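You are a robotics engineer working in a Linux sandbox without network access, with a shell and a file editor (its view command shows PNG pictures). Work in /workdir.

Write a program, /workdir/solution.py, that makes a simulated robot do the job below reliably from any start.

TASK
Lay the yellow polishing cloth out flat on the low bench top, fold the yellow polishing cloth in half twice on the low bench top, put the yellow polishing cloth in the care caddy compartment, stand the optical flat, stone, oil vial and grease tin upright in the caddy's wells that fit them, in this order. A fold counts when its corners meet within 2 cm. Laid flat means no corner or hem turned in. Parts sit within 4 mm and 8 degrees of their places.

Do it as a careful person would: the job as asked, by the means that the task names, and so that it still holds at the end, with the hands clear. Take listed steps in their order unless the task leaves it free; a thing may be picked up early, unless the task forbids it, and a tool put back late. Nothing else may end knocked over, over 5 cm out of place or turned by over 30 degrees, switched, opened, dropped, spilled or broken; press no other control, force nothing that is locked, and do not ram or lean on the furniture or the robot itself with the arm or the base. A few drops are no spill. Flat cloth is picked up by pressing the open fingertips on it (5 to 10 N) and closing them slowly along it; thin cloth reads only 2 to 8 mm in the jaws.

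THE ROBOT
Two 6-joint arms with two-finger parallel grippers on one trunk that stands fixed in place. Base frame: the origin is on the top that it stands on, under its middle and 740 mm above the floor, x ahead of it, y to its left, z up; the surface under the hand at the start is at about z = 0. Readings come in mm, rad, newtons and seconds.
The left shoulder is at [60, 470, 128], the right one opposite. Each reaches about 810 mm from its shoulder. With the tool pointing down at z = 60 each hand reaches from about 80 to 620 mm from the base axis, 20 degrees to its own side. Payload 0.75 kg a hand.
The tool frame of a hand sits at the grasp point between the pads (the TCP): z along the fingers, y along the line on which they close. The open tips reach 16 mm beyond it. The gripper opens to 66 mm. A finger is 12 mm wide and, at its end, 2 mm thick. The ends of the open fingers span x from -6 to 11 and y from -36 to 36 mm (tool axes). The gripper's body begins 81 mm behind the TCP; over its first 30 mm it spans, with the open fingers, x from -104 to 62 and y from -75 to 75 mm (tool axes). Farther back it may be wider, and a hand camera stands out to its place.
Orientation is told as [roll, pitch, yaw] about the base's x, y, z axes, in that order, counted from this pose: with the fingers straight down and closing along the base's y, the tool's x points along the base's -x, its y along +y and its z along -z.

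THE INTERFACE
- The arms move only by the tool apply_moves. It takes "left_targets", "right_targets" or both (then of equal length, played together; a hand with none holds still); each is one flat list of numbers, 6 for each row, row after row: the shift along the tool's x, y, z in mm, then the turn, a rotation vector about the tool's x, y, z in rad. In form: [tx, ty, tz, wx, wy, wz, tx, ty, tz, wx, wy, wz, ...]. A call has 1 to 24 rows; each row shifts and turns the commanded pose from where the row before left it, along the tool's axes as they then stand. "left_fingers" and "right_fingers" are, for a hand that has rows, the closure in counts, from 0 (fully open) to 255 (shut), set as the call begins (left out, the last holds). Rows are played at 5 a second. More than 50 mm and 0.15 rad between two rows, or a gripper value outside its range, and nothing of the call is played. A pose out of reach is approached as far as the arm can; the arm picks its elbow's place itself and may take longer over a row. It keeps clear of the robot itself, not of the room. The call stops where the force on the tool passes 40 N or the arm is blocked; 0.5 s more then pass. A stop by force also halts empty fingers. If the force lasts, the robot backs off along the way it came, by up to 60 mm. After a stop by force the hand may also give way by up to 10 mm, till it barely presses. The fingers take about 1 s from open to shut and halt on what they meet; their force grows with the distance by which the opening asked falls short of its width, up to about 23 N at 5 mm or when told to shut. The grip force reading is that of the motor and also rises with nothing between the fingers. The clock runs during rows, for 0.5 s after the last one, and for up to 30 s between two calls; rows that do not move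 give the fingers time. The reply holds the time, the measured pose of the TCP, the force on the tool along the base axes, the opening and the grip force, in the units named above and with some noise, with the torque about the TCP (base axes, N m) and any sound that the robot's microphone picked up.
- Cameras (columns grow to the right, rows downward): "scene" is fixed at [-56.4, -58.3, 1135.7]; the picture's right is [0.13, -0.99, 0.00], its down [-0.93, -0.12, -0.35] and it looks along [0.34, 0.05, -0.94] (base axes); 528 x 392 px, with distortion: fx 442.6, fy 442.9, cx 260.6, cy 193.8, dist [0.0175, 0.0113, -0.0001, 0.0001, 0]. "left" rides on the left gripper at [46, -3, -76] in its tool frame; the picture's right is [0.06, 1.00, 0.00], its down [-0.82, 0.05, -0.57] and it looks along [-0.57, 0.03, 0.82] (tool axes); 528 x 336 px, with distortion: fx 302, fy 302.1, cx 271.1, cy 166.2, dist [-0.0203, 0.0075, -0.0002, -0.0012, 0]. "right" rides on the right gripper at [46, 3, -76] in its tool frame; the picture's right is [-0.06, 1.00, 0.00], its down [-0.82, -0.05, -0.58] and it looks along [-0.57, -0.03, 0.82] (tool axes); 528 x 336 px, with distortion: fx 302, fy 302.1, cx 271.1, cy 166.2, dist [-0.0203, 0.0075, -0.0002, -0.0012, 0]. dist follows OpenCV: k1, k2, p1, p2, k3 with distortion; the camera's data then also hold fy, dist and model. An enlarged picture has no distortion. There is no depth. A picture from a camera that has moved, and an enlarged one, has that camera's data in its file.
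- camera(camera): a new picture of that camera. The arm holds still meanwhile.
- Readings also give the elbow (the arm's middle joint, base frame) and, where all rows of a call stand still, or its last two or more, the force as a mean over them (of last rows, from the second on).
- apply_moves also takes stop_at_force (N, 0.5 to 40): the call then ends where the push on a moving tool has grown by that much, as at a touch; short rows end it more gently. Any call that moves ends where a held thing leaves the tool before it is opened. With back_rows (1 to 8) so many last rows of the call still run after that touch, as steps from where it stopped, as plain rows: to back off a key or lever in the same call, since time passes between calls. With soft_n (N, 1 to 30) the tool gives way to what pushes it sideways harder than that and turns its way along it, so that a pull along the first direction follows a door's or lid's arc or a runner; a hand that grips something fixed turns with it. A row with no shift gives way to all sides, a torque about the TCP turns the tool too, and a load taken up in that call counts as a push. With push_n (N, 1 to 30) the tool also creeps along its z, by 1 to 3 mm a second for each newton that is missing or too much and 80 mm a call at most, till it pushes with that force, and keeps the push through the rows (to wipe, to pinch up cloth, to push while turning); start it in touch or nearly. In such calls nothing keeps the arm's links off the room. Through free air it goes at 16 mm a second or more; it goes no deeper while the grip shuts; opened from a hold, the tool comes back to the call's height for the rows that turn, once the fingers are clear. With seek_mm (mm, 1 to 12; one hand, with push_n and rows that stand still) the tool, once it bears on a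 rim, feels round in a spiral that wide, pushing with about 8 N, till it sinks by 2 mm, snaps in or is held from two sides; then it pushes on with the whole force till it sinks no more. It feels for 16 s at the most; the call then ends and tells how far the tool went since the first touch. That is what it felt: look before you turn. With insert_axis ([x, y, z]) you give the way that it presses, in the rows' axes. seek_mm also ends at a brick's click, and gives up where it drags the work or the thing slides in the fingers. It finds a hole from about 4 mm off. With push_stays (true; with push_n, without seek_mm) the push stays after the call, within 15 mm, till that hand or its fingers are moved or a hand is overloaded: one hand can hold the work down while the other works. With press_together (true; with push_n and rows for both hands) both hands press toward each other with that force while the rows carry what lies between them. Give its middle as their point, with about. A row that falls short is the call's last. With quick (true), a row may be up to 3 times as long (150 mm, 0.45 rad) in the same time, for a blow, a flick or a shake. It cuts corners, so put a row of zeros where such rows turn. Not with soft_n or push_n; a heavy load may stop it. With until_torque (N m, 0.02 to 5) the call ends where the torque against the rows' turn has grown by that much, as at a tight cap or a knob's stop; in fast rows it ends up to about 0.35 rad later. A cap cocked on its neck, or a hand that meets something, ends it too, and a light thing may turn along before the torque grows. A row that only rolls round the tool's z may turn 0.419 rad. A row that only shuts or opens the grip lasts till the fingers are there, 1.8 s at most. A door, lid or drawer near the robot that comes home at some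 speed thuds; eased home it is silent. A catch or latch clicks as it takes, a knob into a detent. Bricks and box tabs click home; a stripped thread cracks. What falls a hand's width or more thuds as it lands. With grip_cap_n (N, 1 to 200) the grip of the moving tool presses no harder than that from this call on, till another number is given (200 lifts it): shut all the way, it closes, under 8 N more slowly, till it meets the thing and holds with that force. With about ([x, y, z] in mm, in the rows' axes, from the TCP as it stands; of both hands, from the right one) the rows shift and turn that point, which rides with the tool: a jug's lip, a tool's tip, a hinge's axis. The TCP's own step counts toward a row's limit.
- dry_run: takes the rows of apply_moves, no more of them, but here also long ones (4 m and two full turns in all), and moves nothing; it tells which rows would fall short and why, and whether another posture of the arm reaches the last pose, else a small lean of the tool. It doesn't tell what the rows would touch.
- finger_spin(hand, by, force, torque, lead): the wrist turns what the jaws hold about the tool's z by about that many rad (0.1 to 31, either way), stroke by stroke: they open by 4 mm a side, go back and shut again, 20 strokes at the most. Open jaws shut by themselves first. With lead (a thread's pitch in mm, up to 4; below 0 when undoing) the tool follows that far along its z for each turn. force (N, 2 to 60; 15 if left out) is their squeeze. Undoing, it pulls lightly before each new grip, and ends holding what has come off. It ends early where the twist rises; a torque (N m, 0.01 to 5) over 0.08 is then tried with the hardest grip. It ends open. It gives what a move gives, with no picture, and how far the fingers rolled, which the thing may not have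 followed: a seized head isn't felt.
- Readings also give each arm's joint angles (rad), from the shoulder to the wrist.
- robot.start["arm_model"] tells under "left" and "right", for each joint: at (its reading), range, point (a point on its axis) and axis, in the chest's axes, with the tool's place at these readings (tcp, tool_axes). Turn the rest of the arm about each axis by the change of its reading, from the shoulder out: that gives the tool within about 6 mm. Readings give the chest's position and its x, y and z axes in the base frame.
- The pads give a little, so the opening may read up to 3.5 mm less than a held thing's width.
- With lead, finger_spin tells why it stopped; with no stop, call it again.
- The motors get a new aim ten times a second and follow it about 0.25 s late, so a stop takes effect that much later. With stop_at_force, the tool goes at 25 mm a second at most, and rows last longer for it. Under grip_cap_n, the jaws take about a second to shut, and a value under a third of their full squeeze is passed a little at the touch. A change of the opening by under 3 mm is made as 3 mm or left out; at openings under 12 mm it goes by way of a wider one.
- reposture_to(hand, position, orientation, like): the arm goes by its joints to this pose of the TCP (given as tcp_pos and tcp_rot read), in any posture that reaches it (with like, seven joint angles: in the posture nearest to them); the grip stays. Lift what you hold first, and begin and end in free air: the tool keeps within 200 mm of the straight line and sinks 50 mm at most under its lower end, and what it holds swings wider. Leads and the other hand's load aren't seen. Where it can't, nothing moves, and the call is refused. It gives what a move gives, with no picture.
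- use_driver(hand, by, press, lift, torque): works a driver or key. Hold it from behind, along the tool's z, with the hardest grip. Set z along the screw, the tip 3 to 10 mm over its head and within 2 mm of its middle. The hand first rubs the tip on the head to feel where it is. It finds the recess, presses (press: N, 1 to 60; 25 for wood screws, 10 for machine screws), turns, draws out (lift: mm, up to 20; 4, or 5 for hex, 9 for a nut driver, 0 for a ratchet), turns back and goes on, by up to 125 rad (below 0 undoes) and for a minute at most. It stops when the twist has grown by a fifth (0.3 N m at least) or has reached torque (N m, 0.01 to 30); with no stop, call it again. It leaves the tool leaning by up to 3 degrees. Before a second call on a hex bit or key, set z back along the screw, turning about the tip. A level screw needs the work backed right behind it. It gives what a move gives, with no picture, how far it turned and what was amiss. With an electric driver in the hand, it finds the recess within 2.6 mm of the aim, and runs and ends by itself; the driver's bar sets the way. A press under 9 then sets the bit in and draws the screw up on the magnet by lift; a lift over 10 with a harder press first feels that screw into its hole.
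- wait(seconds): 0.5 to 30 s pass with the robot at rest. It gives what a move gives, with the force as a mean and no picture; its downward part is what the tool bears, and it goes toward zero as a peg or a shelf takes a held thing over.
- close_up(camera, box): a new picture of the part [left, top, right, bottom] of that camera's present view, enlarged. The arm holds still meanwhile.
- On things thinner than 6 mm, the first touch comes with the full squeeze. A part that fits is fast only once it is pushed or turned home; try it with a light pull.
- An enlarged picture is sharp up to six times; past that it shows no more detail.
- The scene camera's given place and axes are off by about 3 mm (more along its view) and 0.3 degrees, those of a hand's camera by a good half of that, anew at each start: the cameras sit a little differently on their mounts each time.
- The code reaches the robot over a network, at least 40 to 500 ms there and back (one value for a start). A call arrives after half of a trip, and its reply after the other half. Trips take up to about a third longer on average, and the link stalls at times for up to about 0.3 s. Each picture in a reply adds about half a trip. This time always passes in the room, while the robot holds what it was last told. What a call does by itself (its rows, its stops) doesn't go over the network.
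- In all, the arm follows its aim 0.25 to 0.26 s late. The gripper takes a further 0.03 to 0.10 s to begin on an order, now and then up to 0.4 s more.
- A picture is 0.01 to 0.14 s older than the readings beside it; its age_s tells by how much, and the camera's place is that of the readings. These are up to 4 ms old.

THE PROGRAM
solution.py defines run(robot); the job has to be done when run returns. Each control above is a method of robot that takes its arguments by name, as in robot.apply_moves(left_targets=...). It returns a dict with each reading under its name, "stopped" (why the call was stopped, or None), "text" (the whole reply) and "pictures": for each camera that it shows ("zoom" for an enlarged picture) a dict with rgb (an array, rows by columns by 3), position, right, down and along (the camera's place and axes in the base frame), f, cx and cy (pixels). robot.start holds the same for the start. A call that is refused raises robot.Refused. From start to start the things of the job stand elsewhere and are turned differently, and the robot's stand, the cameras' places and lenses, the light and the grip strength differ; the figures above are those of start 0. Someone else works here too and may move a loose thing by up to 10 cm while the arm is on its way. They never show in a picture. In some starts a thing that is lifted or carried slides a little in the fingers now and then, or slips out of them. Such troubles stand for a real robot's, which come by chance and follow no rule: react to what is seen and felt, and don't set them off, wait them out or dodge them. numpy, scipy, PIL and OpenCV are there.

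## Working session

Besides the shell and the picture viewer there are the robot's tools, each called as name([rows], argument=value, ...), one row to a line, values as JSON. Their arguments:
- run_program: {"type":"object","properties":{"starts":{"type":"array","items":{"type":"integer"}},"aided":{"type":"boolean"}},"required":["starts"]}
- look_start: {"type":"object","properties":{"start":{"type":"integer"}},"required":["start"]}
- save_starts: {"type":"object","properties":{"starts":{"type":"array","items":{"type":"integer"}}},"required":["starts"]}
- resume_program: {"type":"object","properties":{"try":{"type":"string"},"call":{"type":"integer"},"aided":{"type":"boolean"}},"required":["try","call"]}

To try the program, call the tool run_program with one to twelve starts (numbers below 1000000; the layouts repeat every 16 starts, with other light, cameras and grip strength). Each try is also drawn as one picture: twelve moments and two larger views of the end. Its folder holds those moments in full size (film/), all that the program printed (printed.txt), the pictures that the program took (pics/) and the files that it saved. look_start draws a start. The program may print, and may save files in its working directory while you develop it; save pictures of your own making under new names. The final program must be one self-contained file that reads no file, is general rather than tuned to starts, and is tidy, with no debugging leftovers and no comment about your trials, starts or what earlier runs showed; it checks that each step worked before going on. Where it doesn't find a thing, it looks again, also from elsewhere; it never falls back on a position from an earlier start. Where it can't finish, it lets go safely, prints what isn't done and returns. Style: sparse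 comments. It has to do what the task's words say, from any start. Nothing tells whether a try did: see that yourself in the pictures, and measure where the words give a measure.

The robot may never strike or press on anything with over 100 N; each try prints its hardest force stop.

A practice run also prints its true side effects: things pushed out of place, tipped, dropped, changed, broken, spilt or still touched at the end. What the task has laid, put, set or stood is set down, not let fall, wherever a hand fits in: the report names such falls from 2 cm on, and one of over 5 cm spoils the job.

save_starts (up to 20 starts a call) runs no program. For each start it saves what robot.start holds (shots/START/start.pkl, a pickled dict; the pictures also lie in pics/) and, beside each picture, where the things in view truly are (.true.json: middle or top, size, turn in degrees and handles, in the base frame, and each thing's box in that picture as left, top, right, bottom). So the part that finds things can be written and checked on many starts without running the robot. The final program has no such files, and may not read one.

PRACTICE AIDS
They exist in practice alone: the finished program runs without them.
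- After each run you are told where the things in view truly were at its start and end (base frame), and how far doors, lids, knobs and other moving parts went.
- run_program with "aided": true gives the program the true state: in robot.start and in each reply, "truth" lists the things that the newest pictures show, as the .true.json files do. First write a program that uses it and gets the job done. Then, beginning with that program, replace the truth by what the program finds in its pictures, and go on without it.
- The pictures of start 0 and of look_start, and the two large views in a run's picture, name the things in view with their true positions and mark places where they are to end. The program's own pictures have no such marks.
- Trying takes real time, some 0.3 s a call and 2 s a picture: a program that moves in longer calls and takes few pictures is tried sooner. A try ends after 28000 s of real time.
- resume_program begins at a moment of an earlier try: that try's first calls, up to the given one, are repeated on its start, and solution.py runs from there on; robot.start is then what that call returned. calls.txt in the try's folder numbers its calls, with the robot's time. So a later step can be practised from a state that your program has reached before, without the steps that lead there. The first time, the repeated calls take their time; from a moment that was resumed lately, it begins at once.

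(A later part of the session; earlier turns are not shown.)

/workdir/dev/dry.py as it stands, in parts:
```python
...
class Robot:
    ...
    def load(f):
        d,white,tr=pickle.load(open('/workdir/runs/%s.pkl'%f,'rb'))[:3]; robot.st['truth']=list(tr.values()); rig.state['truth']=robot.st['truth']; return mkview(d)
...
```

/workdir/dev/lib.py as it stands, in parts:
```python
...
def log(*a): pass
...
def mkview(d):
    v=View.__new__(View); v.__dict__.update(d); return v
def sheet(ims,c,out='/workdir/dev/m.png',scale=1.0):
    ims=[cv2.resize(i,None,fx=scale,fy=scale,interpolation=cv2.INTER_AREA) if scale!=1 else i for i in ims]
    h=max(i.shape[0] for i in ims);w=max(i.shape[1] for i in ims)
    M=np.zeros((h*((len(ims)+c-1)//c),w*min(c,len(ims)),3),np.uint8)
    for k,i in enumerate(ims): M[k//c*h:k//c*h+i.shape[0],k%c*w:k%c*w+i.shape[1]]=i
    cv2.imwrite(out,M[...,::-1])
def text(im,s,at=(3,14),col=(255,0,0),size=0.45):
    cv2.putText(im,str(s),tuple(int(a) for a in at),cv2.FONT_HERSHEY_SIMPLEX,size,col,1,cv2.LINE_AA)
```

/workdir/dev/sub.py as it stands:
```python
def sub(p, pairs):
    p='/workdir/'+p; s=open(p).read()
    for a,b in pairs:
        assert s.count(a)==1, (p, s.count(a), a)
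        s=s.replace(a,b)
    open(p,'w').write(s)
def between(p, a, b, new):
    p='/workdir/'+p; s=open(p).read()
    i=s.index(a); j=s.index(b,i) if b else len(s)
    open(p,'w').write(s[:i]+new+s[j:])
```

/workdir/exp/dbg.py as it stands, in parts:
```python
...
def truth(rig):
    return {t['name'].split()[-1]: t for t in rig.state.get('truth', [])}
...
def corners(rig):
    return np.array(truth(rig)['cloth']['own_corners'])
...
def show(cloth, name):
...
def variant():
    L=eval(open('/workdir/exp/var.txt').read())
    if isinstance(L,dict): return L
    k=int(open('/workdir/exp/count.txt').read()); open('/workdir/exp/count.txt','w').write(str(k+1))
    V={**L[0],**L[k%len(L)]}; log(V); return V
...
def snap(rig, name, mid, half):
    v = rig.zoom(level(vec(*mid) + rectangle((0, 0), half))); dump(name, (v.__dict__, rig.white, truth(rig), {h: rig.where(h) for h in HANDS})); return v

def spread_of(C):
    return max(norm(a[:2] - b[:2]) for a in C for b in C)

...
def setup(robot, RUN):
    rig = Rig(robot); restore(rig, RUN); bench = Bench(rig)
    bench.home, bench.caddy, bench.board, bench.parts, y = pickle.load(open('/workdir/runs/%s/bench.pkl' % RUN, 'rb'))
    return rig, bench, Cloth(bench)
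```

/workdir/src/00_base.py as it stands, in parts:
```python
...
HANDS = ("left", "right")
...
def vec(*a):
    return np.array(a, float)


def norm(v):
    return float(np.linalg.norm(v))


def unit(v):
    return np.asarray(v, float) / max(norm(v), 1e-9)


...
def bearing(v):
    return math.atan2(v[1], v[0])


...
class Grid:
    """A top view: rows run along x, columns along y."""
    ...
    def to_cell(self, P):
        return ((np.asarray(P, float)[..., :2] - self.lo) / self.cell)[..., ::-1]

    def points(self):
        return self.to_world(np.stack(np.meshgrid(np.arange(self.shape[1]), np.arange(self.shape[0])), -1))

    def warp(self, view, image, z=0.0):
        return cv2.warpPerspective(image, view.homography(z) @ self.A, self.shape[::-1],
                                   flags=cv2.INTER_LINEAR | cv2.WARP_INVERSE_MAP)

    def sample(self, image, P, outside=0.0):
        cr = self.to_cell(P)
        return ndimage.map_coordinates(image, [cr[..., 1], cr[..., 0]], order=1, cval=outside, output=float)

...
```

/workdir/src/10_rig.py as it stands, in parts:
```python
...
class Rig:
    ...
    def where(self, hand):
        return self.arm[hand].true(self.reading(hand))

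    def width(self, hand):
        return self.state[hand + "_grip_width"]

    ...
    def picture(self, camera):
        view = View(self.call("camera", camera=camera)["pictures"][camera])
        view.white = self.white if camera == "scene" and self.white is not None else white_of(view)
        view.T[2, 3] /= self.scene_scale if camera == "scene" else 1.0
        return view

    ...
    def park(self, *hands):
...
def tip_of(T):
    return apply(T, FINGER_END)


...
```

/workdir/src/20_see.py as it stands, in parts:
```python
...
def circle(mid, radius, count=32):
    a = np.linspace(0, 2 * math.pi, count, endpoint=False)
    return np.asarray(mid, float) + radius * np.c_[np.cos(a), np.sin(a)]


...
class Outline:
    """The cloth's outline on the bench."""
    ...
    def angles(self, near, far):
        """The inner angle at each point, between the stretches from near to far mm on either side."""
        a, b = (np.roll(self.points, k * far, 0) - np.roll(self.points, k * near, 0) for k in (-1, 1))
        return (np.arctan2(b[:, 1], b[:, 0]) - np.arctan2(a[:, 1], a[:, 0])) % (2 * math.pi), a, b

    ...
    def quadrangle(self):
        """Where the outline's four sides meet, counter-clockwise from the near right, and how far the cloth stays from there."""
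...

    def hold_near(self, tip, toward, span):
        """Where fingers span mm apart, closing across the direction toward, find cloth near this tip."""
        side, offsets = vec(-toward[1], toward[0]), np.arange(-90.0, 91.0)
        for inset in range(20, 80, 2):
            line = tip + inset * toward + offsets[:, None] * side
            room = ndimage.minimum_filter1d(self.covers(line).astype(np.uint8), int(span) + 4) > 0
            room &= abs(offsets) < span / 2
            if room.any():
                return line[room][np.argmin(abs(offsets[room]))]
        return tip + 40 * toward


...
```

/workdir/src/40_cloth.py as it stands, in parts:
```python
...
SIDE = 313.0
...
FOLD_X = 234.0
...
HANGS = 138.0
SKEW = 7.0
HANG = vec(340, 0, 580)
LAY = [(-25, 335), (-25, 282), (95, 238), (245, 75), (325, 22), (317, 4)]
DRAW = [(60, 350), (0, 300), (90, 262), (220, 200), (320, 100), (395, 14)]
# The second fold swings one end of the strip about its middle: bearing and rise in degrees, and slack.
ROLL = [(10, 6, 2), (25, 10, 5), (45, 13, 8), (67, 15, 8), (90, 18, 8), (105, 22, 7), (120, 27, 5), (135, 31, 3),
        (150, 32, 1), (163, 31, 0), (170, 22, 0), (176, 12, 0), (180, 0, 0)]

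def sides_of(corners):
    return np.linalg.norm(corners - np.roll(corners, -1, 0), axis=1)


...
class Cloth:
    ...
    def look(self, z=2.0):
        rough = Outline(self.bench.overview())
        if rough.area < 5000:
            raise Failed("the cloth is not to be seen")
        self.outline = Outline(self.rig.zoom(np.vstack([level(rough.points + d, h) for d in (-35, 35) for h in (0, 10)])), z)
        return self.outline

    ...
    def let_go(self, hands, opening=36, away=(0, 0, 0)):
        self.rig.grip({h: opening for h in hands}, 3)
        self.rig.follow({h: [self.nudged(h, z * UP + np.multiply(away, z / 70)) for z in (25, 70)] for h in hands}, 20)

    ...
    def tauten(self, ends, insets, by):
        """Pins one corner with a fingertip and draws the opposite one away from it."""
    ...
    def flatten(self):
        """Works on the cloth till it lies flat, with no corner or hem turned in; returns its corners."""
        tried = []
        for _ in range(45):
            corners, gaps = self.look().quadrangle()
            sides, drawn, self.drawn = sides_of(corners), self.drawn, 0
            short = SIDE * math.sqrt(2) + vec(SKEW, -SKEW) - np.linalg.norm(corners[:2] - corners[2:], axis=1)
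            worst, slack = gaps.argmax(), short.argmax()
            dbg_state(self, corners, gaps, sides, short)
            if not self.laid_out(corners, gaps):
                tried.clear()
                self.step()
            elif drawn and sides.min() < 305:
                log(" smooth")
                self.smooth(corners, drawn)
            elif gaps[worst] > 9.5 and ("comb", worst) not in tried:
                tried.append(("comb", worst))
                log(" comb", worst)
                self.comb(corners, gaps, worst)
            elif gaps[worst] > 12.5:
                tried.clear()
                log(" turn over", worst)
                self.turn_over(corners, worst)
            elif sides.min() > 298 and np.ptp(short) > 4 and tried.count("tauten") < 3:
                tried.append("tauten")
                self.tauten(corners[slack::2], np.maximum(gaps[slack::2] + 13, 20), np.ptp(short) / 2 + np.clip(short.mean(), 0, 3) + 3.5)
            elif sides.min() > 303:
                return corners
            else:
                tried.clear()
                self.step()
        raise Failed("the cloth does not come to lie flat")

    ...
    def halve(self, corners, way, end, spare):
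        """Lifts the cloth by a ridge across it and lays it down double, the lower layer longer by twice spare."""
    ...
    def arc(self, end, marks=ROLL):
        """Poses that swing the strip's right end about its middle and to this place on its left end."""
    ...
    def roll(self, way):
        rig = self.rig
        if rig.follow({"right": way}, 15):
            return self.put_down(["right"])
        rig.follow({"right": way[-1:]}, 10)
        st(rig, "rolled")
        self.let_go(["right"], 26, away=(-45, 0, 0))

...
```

View /workdir/start0/pics/000_scene.png

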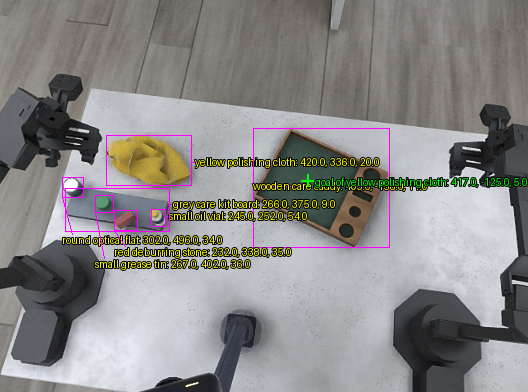

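```bash
cd /workdir; ls runs | tail -30; cat exp/var.txt; cat build.py; cat dev/steps.sh; cat dev/v2.py; cat dev/lib.py
```

```text
065_start14
065_start3
065_start4
065_start5
065_start7
065_start9
066_start5
067_start5
068_start5
069_start5
070_start0
070_start1
070_start10
070_start12
070_start13
070_start15
070_start2
070_start4
070_start6
070_start7
070_start8
070_start9
071_start0
072_start10
073_start10
074_start10
075_start10
076_start10
077_start10
078_start10
{'skew':0,'end':(7,-6),'spare':(0,0),'marks':[(10,3,2),(25,4,4),(45,4,5),(67,4,5),(90,4,4),(105,4,3),(120,6,2),(135,12,1),(150,22,0),(163,26,0),(170,20,0),(176,10,0),(180,0,0)]}
import sys,glob
parts=sorted(glob.glob('/workdir/src/*.py'))
s=''.join(open(p).read() for p in parts)
if len(sys.argv)>1:
    s+='\n\n'+open('/workdir/exp/dbg.py').read()+'\n\n'+open(sys.argv[1]).read()
open('/workdir/solution.py','w').write(s)
compile(s,'solution.py','exec')
#!/bin/bash
for d in $(ls -d /workdir/runs/$1_start* | sort -V); do echo -n "${d##*start}: "; grep -v area $d/log.txt | awk '/^c[0-9][0-9] \[/{printf "%s ", $(NF-2)} /^ pair.*True/{printf "S "} /^ lift/{printf "L"} /caught/{printf "c%s ", $2} /hand over/{printf "H "} /pinch.* 0\.0\)/{printf "p0 "} /STOP/{printf "STOP "} /^ smooth/{printf "sm "} /^ comb/{printf "comb%s ", $2} /^ turn over/{printf "TURN%s ", $3} /tauten/{printf "t "} /^ FOLD /{printf "FOLD "} /^ ROLL/{printf "v%s=%s ", $3, $4} /^ FOLDED/{printf "[%s] ", $3} /^ STOWED/{printf "stow=%s/%d ", $3, $5} /^FAILED/{printf "FAILED "}'; echo; done
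from lib import *
ims=[]
for nm in sys.argv[2:]:
    s,n=nm.split('.')
    d=pickle.load(open('../runs/%s_start%s/f%s.pkl'%(sys.argv[1],s,n),'rb')); v=mkview(d[0]); o=Outline(v,4)
    g=Grid(o.mid-110,o.mid+110,0.5); im=g.warp(v,v.rgb,4).astype(np.float32)
    y=(im[...,0]+im[...,1]); m=np.median(y[150:290,150:290])
    im=np.clip((y/m-0.65)/0.5,0,1)*255; im=np.dstack([im]*3).astype(np.uint8)[::-1,::-1].copy(); text(im,nm); ims.append(im)
sheet(ims,4,scale=0.8)
import glob,pickle,sys,os
src=''.join(open(p).read() for p in sorted(glob.glob('/workdir/src/*.py')))
def log(*a): pass
exec(compile(src,'src','exec'))
np.set_printoptions(precision=2, suppress=True, linewidth=200)
def mkview(d):
    v=View.__new__(View); v.__dict__.update(d); return v
def sheet(ims,c,out='/workdir/dev/m.png',scale=1.0):
    ims=[cv2.resize(i,None,fx=scale,fy=scale,interpolation=cv2.INTER_AREA) if scale!=1 else i for i in ims]
    h=max(i.shape[0] for i in ims);w=max(i.shape[1] for i in ims)
    M=np.zeros((h*((len(ims)+c-1)//c),w*min(c,len(ims)),3),np.uint8)
    for k,i in enumerate(ims): M[k//c*h:k//c*h+i.shape[0],k%c*w:k%c*w+i.shape[1]]=i
    cv2.imwrite(out,M[...,::-1])
def text(im,s,at=(3,14),col=(255,0,0),size=0.45):
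    cv2.putText(im,str(s),tuple(int(a) for a in at),cv2.FONT_HERSHEY_SIMPLEX,size,col,1,cv2.LINE_AA)
```

```bash
cd /workdir; cat > dev/ed.py <<'EOF'
from sub import *
sub('src/40_cloth.py',[
('''SKEW = 7.0
''','''SKEW = 7.0
MEET = vec(4, 2, 0)
'''),
('''ROLL = [(10, 6, 2), (25, 10, 5), (45, 13, 8), (67, 15, 8), (90, 18, 8), (105, 22, 7), (120, 27, 5), (135, 31, 3),
        (150, 32, 1), (163, 31, 0), (170, 22, 0), (176, 12, 0), (180, 0, 0)]''',
'''ROLL = [(10, 3, 2), (25, 4, 4), (45, 4, 5), (67, 4, 5), (90, 4, 4), (105, 4, 3), (120, 6, 2), (135, 12, 1),
        (150, 22, 0), (163, 26, 0), (170, 20, 0), (176, 10, 0), (180, 0, 0)]'''),
('''            short = SIDE * math.sqrt(2) + vec(SKEW, -SKEW) - np.linalg.norm(corners[:2] - corners[2:], axis=1)
            worst, slack = gaps.argmax(), short.argmax()
''','''            short = SIDE * math.sqrt(2) + vec(SKEW, -SKEW) - np.linalg.norm(corners[:2] - corners[2:], axis=1)
            worst = gaps.argmax()
'''),
('''            elif sides.min() > 298 and np.ptp(short) > 4 and tried.count("tauten") < 3:
                tried.append("tauten")
                self.tauten(corners[slack::2], np.maximum(gaps[slack::2] + 13, 20), np.ptp(short) / 2 + np.clip(short.mean(), 0, 3) + 3.5)
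            elif sides.min() > 303:
''','''            elif sides.min() > 298 and "tauten" not in tried:
                tried.append("tauten")
                self.tauten(corners[::2], np.maximum(gaps[::2] + 13, 20), (short[0] - short[1]) / 2 + np.clip(short.mean(), 0, 3) + 3.5)
            elif sides.min() > 302:
'''),
])
EOF
cd dev && python3 ed.py; cd ..; cat > exp/e55.py <<'EOF'
REC = []
def st(rig, name):
    rig.picture('scene'); t = truth(rig)['cloth']
    tips = [tip_of(rig.where(h)) for h in HANDS]
    REC.append((name, np.array(t['own_corners']), np.array(t['corners']), tips, [rig.width(h) for h in HANDS]))

def report():
    flat = REC[0][1]; o = np.argsort([bearing(c[:2] - flat[:, :2].mean(0)) for c in flat])[[3, 2, 1, 0]]
    f = lambda a: '(' + ','.join('%d' % round(x) for x in a) + ')'
    for name, C, _, tips, w in REC:
        C = C[o]
        if name == 'flat': print('flat e %.1f' % ((norm(C[1] - C[3]) - norm(C[0] - C[2])) / 2 ** .5), 'z', C[:, 2])
        elif name in ('laid', 'left'): print(name, 'L2-L1', f(C[1] - C[0]), 'L3-L4', f(C[2] - C[3]), 'L1', f(C[0]), 'L4', f(C[3]), *map(f, tips))
        elif name in ('rolled', 'free', 'stowed'): print(name, 'L4', f(C[3]), 'rel L1 L2 L3', *[f(c - C[3]) for c in C[:3]], 'spread %.1f' % spread_of(C))

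def main(robot):
    global SKEW
    V = variant(); print(V); T = {284: 0, 427: 10, 411: 9}; rig, bench, cloth = setup(robot, '070_start%d' % T[min(T, key=lambda t: abs(t - robot.start['time_s']))]); SKEW = V['skew']
    Q = cloth.flatten(); st(rig, 'flat')
    if not cloth.halve(Q, -1, FOLD_X, V.get('spare', (0, 0))): return
    B = tip_of(rig.where('left'))
    cloth.let_go(["left"], away=(-12, 0, 0)); rig.park('left'); st(rig, 'left')
    snap(rig, 's0l', (330, cloth.y + 156), 80); snap(rig, 's0', (300, cloth.y), vec(110, 190))
    cloth.roll(cloth.arc(B + vec(*V['end'], 0), V.get('marks', ROLL)))
    sh = cloth.look(4); show(cloth, 'f0'); snap(rig, 'f0c', sh.quadrangle()[0][2] - 30, 70)
    st(rig, 'free'); report()
EOF
echo "{'skew':7,'end':(4,2)}" > exp/var.txt; python3 build.py exp/e55.py
```

```text
(no output)
```

resume_program(try="070_start10", call=238, aided=true)

```text
start 10: the program ran to its end; ended at 524 s after 55 calls; force stops 0; side effects: none; picture: runs/079_start10/film.png
truly, at the start (base frame, mm): yellow polishing cloth middle [547.0, 367.0, 21.0], its own corners [[584.0, 370.0, 1.0], [526.0, 456.0, 1.0], [608.0, 385.0, 8.0], [496.0, 216.0, 1.0]], 21% lying open; low bench top top [230.0, -200.0, 0.0], turned 90.0 degrees; care caddy compartment top [353.0, -81.0, 5.0], turned -148.0 degrees; wooden care caddy middle [372.0, -111.0, 11.0], turned -148.0 degrees; round optical flat middle [296.0, 234.0, 34.0], turned 40.0 degrees; red deburring stone middle [199.0, 304.0, 9.0], turned -63.0 degrees; small oil vial middle [297.0, 400.0, 54.0], turned 77.0 degrees; small grease tin middle [234.0, 376.0, 36.0], turned 35.0 degrees; grey care kit board middle [272.0, 359.0, 9.0], turned 91.0 degrees
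truly, at the end (base frame, mm): yellow polishing cloth middle [303.0, 40.0, 4.0], its own corners [[379.0, 119.0, 8.0], [382.0, 105.0, 5.0], [374.0, 114.0, 2.0], [377.0, 118.0, 4.0]], 26% lying open; low bench top top [230.0, -200.0, 0.0], turned 90.0 degrees; care caddy compartment top [359.0, -452.0, 5.0], turned -147.0 degrees; wooden care caddy middle [379.0, -481.0, 11.0], turned -147.0 degrees; round optical flat middle [296.0, 234.0, 34.0], turned 40.0 degrees; red deburring stone middle [199.0, 304.0, 9.0], turned -63.0 degrees; small oil vial middle [297.0, 400.0, 54.0], turned 77.0 degrees; small grease tin middle [234.0, 376.0, 36.0], turned 35.0 degrees; grey care kit board middle [272.0, 359.0, 9.0], turned 91.0 degrees
{'skew': 7, 'end': (4, 2)}
flat e 7.0 z [1. 1. 1. 1.]
laid L2-L1 (4,3,1) L3-L4 (10,3,0) L1 (377,109,2) L4 (366,-208,1) (236,98,6) (237,-185,16)
left L2-L1 (5,3,1) L3-L4 (9,3,0) L1 (377,108,2) L4 (366,-208,1) (202,719,233) (237,-186,17)
rolled L4 (381,106,5) rel L1 L2 L3 (-7,8,-3) (-4,12,-1) (-2,13,3) spread 13.2
free L4 (382,105,5) rel L1 L2 L3 (-8,9,-3) (-5,13,-1) (-3,14,3) spread 14.3
```

resume_program(try="070_start0", call=161, aided=true)

```text
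start 0: the program ran to its end; ended at 382 s after 58 calls; force stops 0; side effects: none; picture: runs/080_start0/film.png
truly, at the start (base frame, mm): yellow polishing cloth middle [420.0, 336.0, 20.0], its own corners [[476.0, 338.0, 1.0], [420.0, 444.0, 16.0], [404.0, 343.0, 84.0], [357.0, 239.0, 1.0]], 24% lying open; low bench top top [230.0, -200.0, 0.0], turned 90.0 degrees; care caddy compartment top [417.0, -125.0, 5.0], turned 161.0 degrees; wooden care caddy middle [405.0, -158.0, 11.0], turned 161.0 degrees; round optical flat middle [302.0, 496.0, 34.0], turned -50.0 degrees; red deburring stone middle [232.0, 338.0, 35.0], turned 44.0 degrees; small oil vial middle [245.0, 252.0, 54.0], turned 174.0 degrees; small grease tin middle [267.0, 402.0, 36.0], turned 88.0 degrees; grey care kit board middle [266.0, 375.0, 9.0], turned 88.0 degrees
truly, at the end (base frame, mm): yellow polishing cloth middle [306.0, 38.0, 4.0], its own corners [[381.0, 112.0, 8.0], [385.0, 100.0, 7.0], [379.0, 113.0, 1.0], [381.0, 119.0, 3.0]], 27% lying open; low bench top top [230.0, -200.0, 0.0], turned 90.0 degrees; care caddy compartment top [417.0, -415.0, 5.0], turned 160.0 degrees; wooden care caddy middle [405.0, -448.0, 11.0], turned 160.0 degrees; round optical flat middle [302.0, 496.0, 34.0], turned -50.0 degrees; red deburring stone middle [232.0, 338.0, 35.0], turned 44.0 degrees; small oil vial middle [245.0, 252.0, 54.0], turned 174.0 degrees; small grease tin middle [267.0, 402.0, 36.0], turned 88.0 degrees; grey care kit board middle [266.0, 375.0, 9.0], turned 88.0 degrees
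{'skew': 7, 'end': (4, 2)}
flat e 7.0 z [1. 1. 1. 1.]
laid L2-L1 (2,4,2) L3-L4 (8,5,0) L1 (380,112,1) L4 (367,-206,1) (237,96,6) (236,-186,16)
left L2-L1 (2,4,2) L3-L4 (7,5,0) L1 (381,111,1) L4 (367,-206,1) (201,719,233) (236,-187,16)
rolled L4 (385,101,7) rel L1 L2 L3 (-6,12,-6) (-4,18,-4) (-5,11,1) spread 18.4
free L4 (385,100,7) rel L1 L2 L3 (-6,13,-6) (-4,19,-4) (-4,12,1) spread 19.4
```

```bash
cd /workdir; sed -i 's/^MEET = .*/MEET = vec(1, 8, 0)/' src/40_cloth.py; ls runs/07*_start*/f?.pkl runs/08*_start*/f?.pkl | wc -l; cat > dev/v4.py <<'EOF'
from lib import *
ims=[]
files=sorted(glob.glob('../runs/07[0-9]_start*/f?.pkl')+glob.glob('../runs/08[0-9]_start*/f?.pkl'))
files=files[int(sys.argv[1]):int(sys.argv[2])]
for f in files:
    d=pickle.load(open(f,'rb')); v=mkview(d[0]); o=Outline(v,4)
    C=np.array(d[2]['cloth']['own_corners'])
    Q=o.quadrangle()[0]
    g=Grid(Q[2]-85,Q[2]+25,0.33); im=g.warp(v,v.rgb,4).astype(np.float32)
    y=(im[...,0]+im[...,1]); m=np.median(y[20:150,20:150])
    im=np.clip((y/m-0.6)/0.6,0,1)*255; im=np.dstack([im]*3).astype(np.uint8)
    im=im[::-1,::-1].copy(); text(im,f.split('/')[2]+f[-6:-4]+' %.0f'%max(norm((a-b)[:2]) for a in C for b in C)); 
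    top=C[:,2].argsort()
    for k,j in enumerate(top): text(im,str((C[j]-C.mean(0)*[1,1,0]).round().astype(int)),(3,320-14*k),(0,0,255),0.4)
    ims.append(im)
sheet(ims,4,scale=1)
EOF
cd dev; python3 v4.py -12 99
```

```text
29
```

View /workdir/dev/m.png

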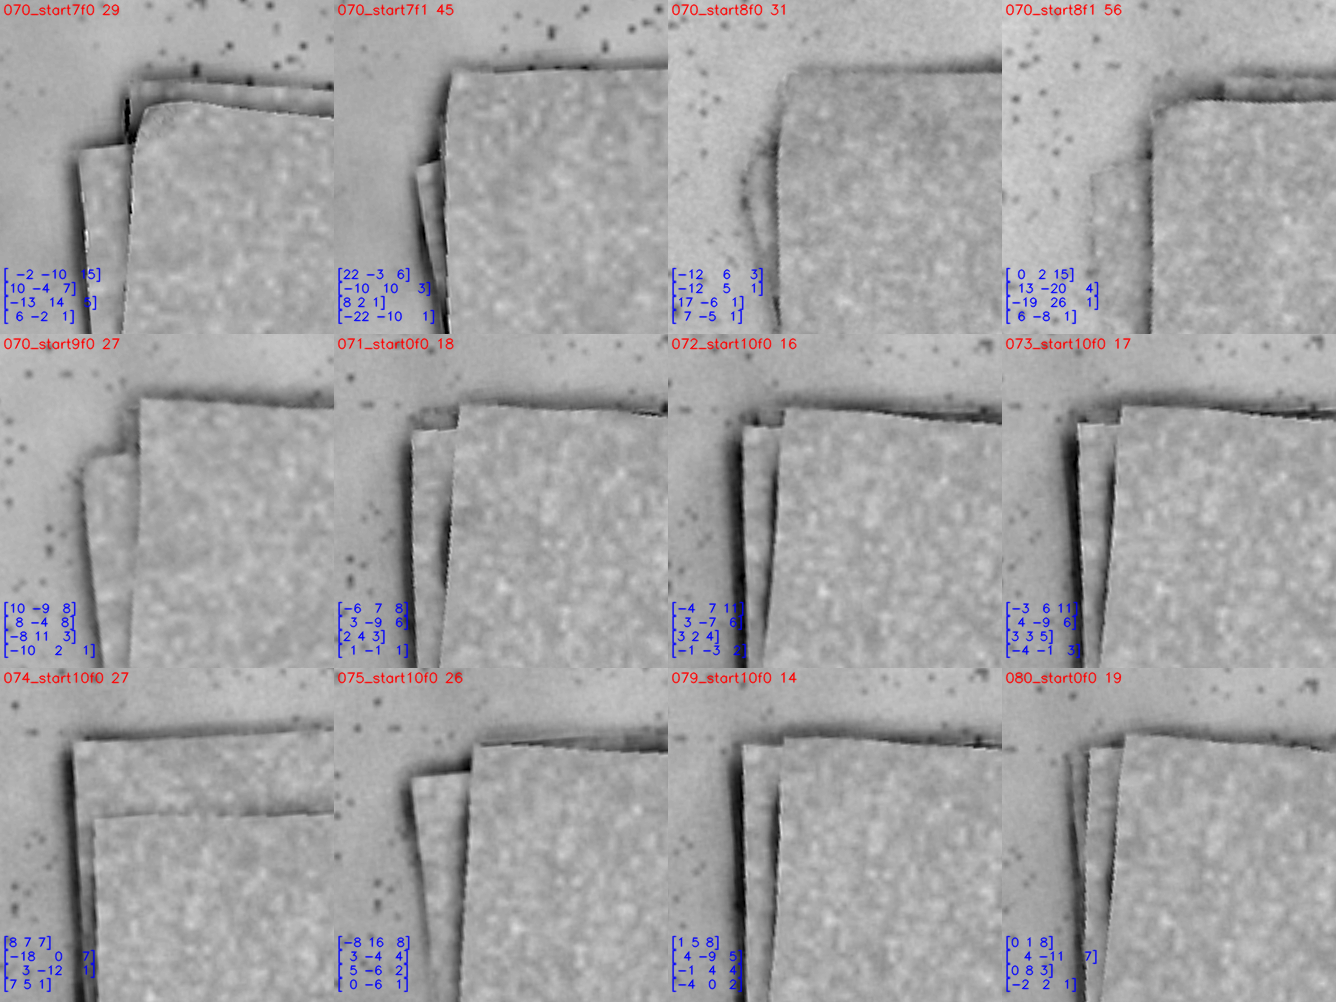

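```bash
cd /workdir; cat > dev/ed.py <<'EOF'
from sub import *
sub('src/20_see.py',[
('''    def hold_near(self, tip, toward, span):''','''    def layer_corners(self, corners, k):
        """The corners that show at corner k of a folded cloth: the top layer's, by its shaded edges, and any that stick out."""
        light = np.log(self.grid.warp(self.view, self.view.rgb, 5.0)[..., :2].sum(2) + 1.0) - 0.3 * (self.mask == 0)
        along, offsets, slopes = np.arange(8.0, 70.0), np.arange(-12.0, 42.0, 0.5), np.arange(-0.24, 0.25, 0.02)
        sides, lines = [unit(corners[k - j] - corners[k]) for j in (1, 3)], []
        for u, n in (sides, sides[::-1]):
            inward = offsets[:, None, None] + slopes[:, None] * (along - 40)
            P = corners[k] + along[:, None] * u + inward[..., None] * n
            step = np.clip(self.grid.sample(light, P + 1.2 * n) - self.grid.sample(light, P - 1.2 * n), -0.1, 0.12).mean(2)
            best = step.max(1)
            i = np.flatnonzero((best == ndimage.maximum_filter1d(best, 11)) & (best >= min(0.04, best.max())))[-1]
            ends = [np.r_[P[i, step[i].argmax(), j], 1.0] for j in (0, -1)]
            lines.append(np.cross(*ends))
            self.dbg = getattr(self, "dbg", []) + [(ends, best)]
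        top = np.cross(*lines)
        bend = self.angles(0, 5)[0]
        sharp = (bend == ndimage.minimum_filter1d(bend, 11, mode="wrap")) & (bend < 2.3)
        return np.vstack([top[:2] / top[2], self.points[sharp & (np.linalg.norm(self.points - corners[k], axis=1) < 60)]])

    def hold_near(self, tip, toward, span):'''),
])
EOF
cd dev; python3 ed.py; cat > v4.py <<'EOF'
from lib import *
ims=[]
files=sorted(glob.glob('../runs/07[0-9]_start*/f?.pkl')+glob.glob('../runs/08[0-9]_start*/f?.pkl')) if len(sys.argv)<4 else sorted(glob.glob('../runs/%s_start*/f?.pkl'%sys.argv[3]))
files=files[int(sys.argv[1]):int(sys.argv[2])]
dia=lambda C:max(norm((a-b)[:2]) for a in C for b in C)
for f in files:
    d=pickle.load(open(f,'rb')); v=mkview(d[0]); o=Outline(v,4)
    C=np.array(d[2]['cloth']['own_corners'])
    Q=o.quadrangle()[0]; K=o.layer_corners(Q,2)
    g=Grid(Q[2]-85,Q[2]+25,0.5); im=g.warp(v,v.rgb,4).astype(np.float32)
    y=(im[...,0]+im[...,1]); m=np.median(y[20:100,20:100])
    im=np.clip((y/m-0.6)/0.6,0,1)*255; im=np.dstack([im]*3).astype(np.uint8)
    for j,p in enumerate(K): cv2.circle(im,tuple(g.to_cell(p).round().astype(int).tolist()),3,(255,0,0) if j else (0,160,0),1)
    im=im[::-1,::-1].copy(); text(im,f.split('/')[2][1:].replace('start','')+f[-6:-4]+' %.0f est %.0f'%(dia(C),dia(K))); 
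    top=C[:,2].argsort()
    for k,j in enumerate(top): text(im,str((C[j]-C.mean(0)*[1,1,0]).round().astype(int)),(100,212-14*k),(0,0,255),0.4)
    ims.append(im)
    print(f[8:-4],'%.0f %.0f'%(dia(C),dia(K)),sides_of(Q).round(),[b[(b==ndimage.maximum_filter1d(b,11))&(b>0.015)].round(3).tolist() for _,b in o.dbg])
sheet(ims,6,scale=1)
EOF
python3 v4.py 0 99
```

```text
070_start0/f0 22 21 [154. 161. 171. 156.] [[0.095, 0.057, 0.031, 0.033], [0.111, 0.102, 0.017, 0.017]]
070_start0/f1 25 24 [153. 162. 164. 158.] [[0.094, 0.051, 0.039, 0.016], [0.111, 0.016, 0.109, 0.018, 0.018]]
070_start0/f2 26 26 [151. 161. 168. 158.] [[0.093, 0.053, 0.023, 0.021], [0.104, 0.115, 0.02]]
070_start0/f3 30 28 [156. 157. 178. 158.] [[0.104, 0.017, 0.016], [0.082, 0.116, 0.021, 0.016, 0.017]]
070_start1/f0 21 19 [157. 162. 176. 155.] [[0.12, 0.12, 0.12, 0.12, 0.12, 0.02, 0.021], [0.1, 0.114]]
070_start1/f1 30 30 [155. 163. 177. 152.] [[0.098, 0.017, 0.021, 0.019, 0.018], [0.087, 0.12, 0.018, 0.016, 0.016]]
070_start10/f0 33 32 [163. 176. 162. 155.] [[0.086, 0.076, 0.04, 0.035, 0.024], [0.086, 0.117, 0.025, 0.018]]
070_start10/f1 35 30 [150. 164. 169. 155.] [[0.077, 0.062, 0.03], [0.113, 0.114]]
070_start12/f0 66 70 [159. 170. 172. 159.] [[0.065, 0.052, 0.024, 0.019, 0.019], [0.035, 0.08, 0.047, 0.12, 0.12, 0.12, 0.022]]
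070_start13/f0 55 50 [161. 163. 201. 154.] [[0.084, 0.021, 0.024], [0.05, 0.043, 0.12, 0.12, 0.015]]
070_start13/f1 65 59 [158. 162. 212. 155.] [[0.09, 0.018], [0.027, 0.025, 0.12, 0.12, 0.12, 0.12]]
070_start15/f0 15 3 [161. 159. 157. 154.] [[0.12, 0.12, 0.016], [0.12, 0.12, 0.12, 0.12]]
070_start15/f1 56 47 [154. 169. 191. 154.] [[0.069, 0.048, 0.04, 0.024], [0.061, 0.12, 0.034, 0.028, 0.02]]
070_start2/f0 30 27 [152. 162. 180. 154.] [[0.101, 0.023, 0.021], [0.081, 0.1, 0.025, 0.015, 0.015]]
070_start4/f0 29 24 [157. 159. 168. 159.] [[0.096, 0.059, 0.032], [0.112, 0.12, 0.02, 0.016]]
070_start4/f1 22 20 [159. 162. 173. 157.] [[0.09, 0.05, 0.036, 0.026], [0.116, 0.114, 0.019]]
070_start6/f0 24 27 [158. 164. 153. 158.] [[0.103, 0.04, 0.029], [0.093, 0.043, 0.101]]
070_start7/f0 29 29 [164. 169. 160. 153.] [[0.098, 0.066, 0.043, 0.027, 0.018], [0.087, 0.096, 0.036]]
070_start7/f1 45 34 [156. 159. 188. 156.] [[0.104, 0.015], [0.075, 0.12, 0.12, 0.017]]
070_start8/f0 31 31 [157. 159. 183. 155.] [[0.107, 0.018], [0.077, 0.119, 0.018, 0.015, 0.016]]
070_start8/f1 56 54 [158. 179. 163. 159.] [[0.029, 0.085, 0.032, 0.028], [0.073, 0.112, 0.015]]
070_start9/f0 27 28 [157. 165. 152. 154.] [[0.094, 0.033, 0.029, 0.019], [0.101, 0.029, 0.074, 0.024]]
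071_start0/f0 18 11 [158. 167. 158. 156.] [[0.108, 0.023], [0.12, 0.12, 0.12, 0.12, 0.097, 0.016, 0.017, 0.017]]
072_start10/f0 16 14 [160. 168. 154. 155.] [[0.12, 0.015], [0.12, 0.12, 0.12, 0.12, 0.031, 0.115, 0.02, 0.019, 0.015]]
073_start10/f0 17 0 [158. 166. 153. 155.] [[0.12, 0.036], [0.12, 0.12, 0.12, 0.12, 0.12, 0.115, 0.019, 0.018, 0.016, 0.019]]
074_start10/f0 27 24 [166. 164. 148. 157.] [[0.12, 0.12, 0.076], [0.12, 0.12, 0.12, 0.12, 0.085, 0.019, 0.02]]
075_start10/f0 26 24 [162. 174. 153. 155.] [[0.092, 0.033], [0.111, 0.115, 0.021, 0.016]]
079_start10/f0 14 12 [157. 163. 157. 158.] [[0.119, 0.035], [0.12, 0.12, 0.12, 0.12, 0.022, 0.114, 0.017, 0.016, 0.019]]
080_start0/f0 19 19 [154. 162. 158. 154.] [[0.095, 0.015], [0.12, 0.12, 0.12, 0.112, 0.016, 0.016, 0.022]]
```

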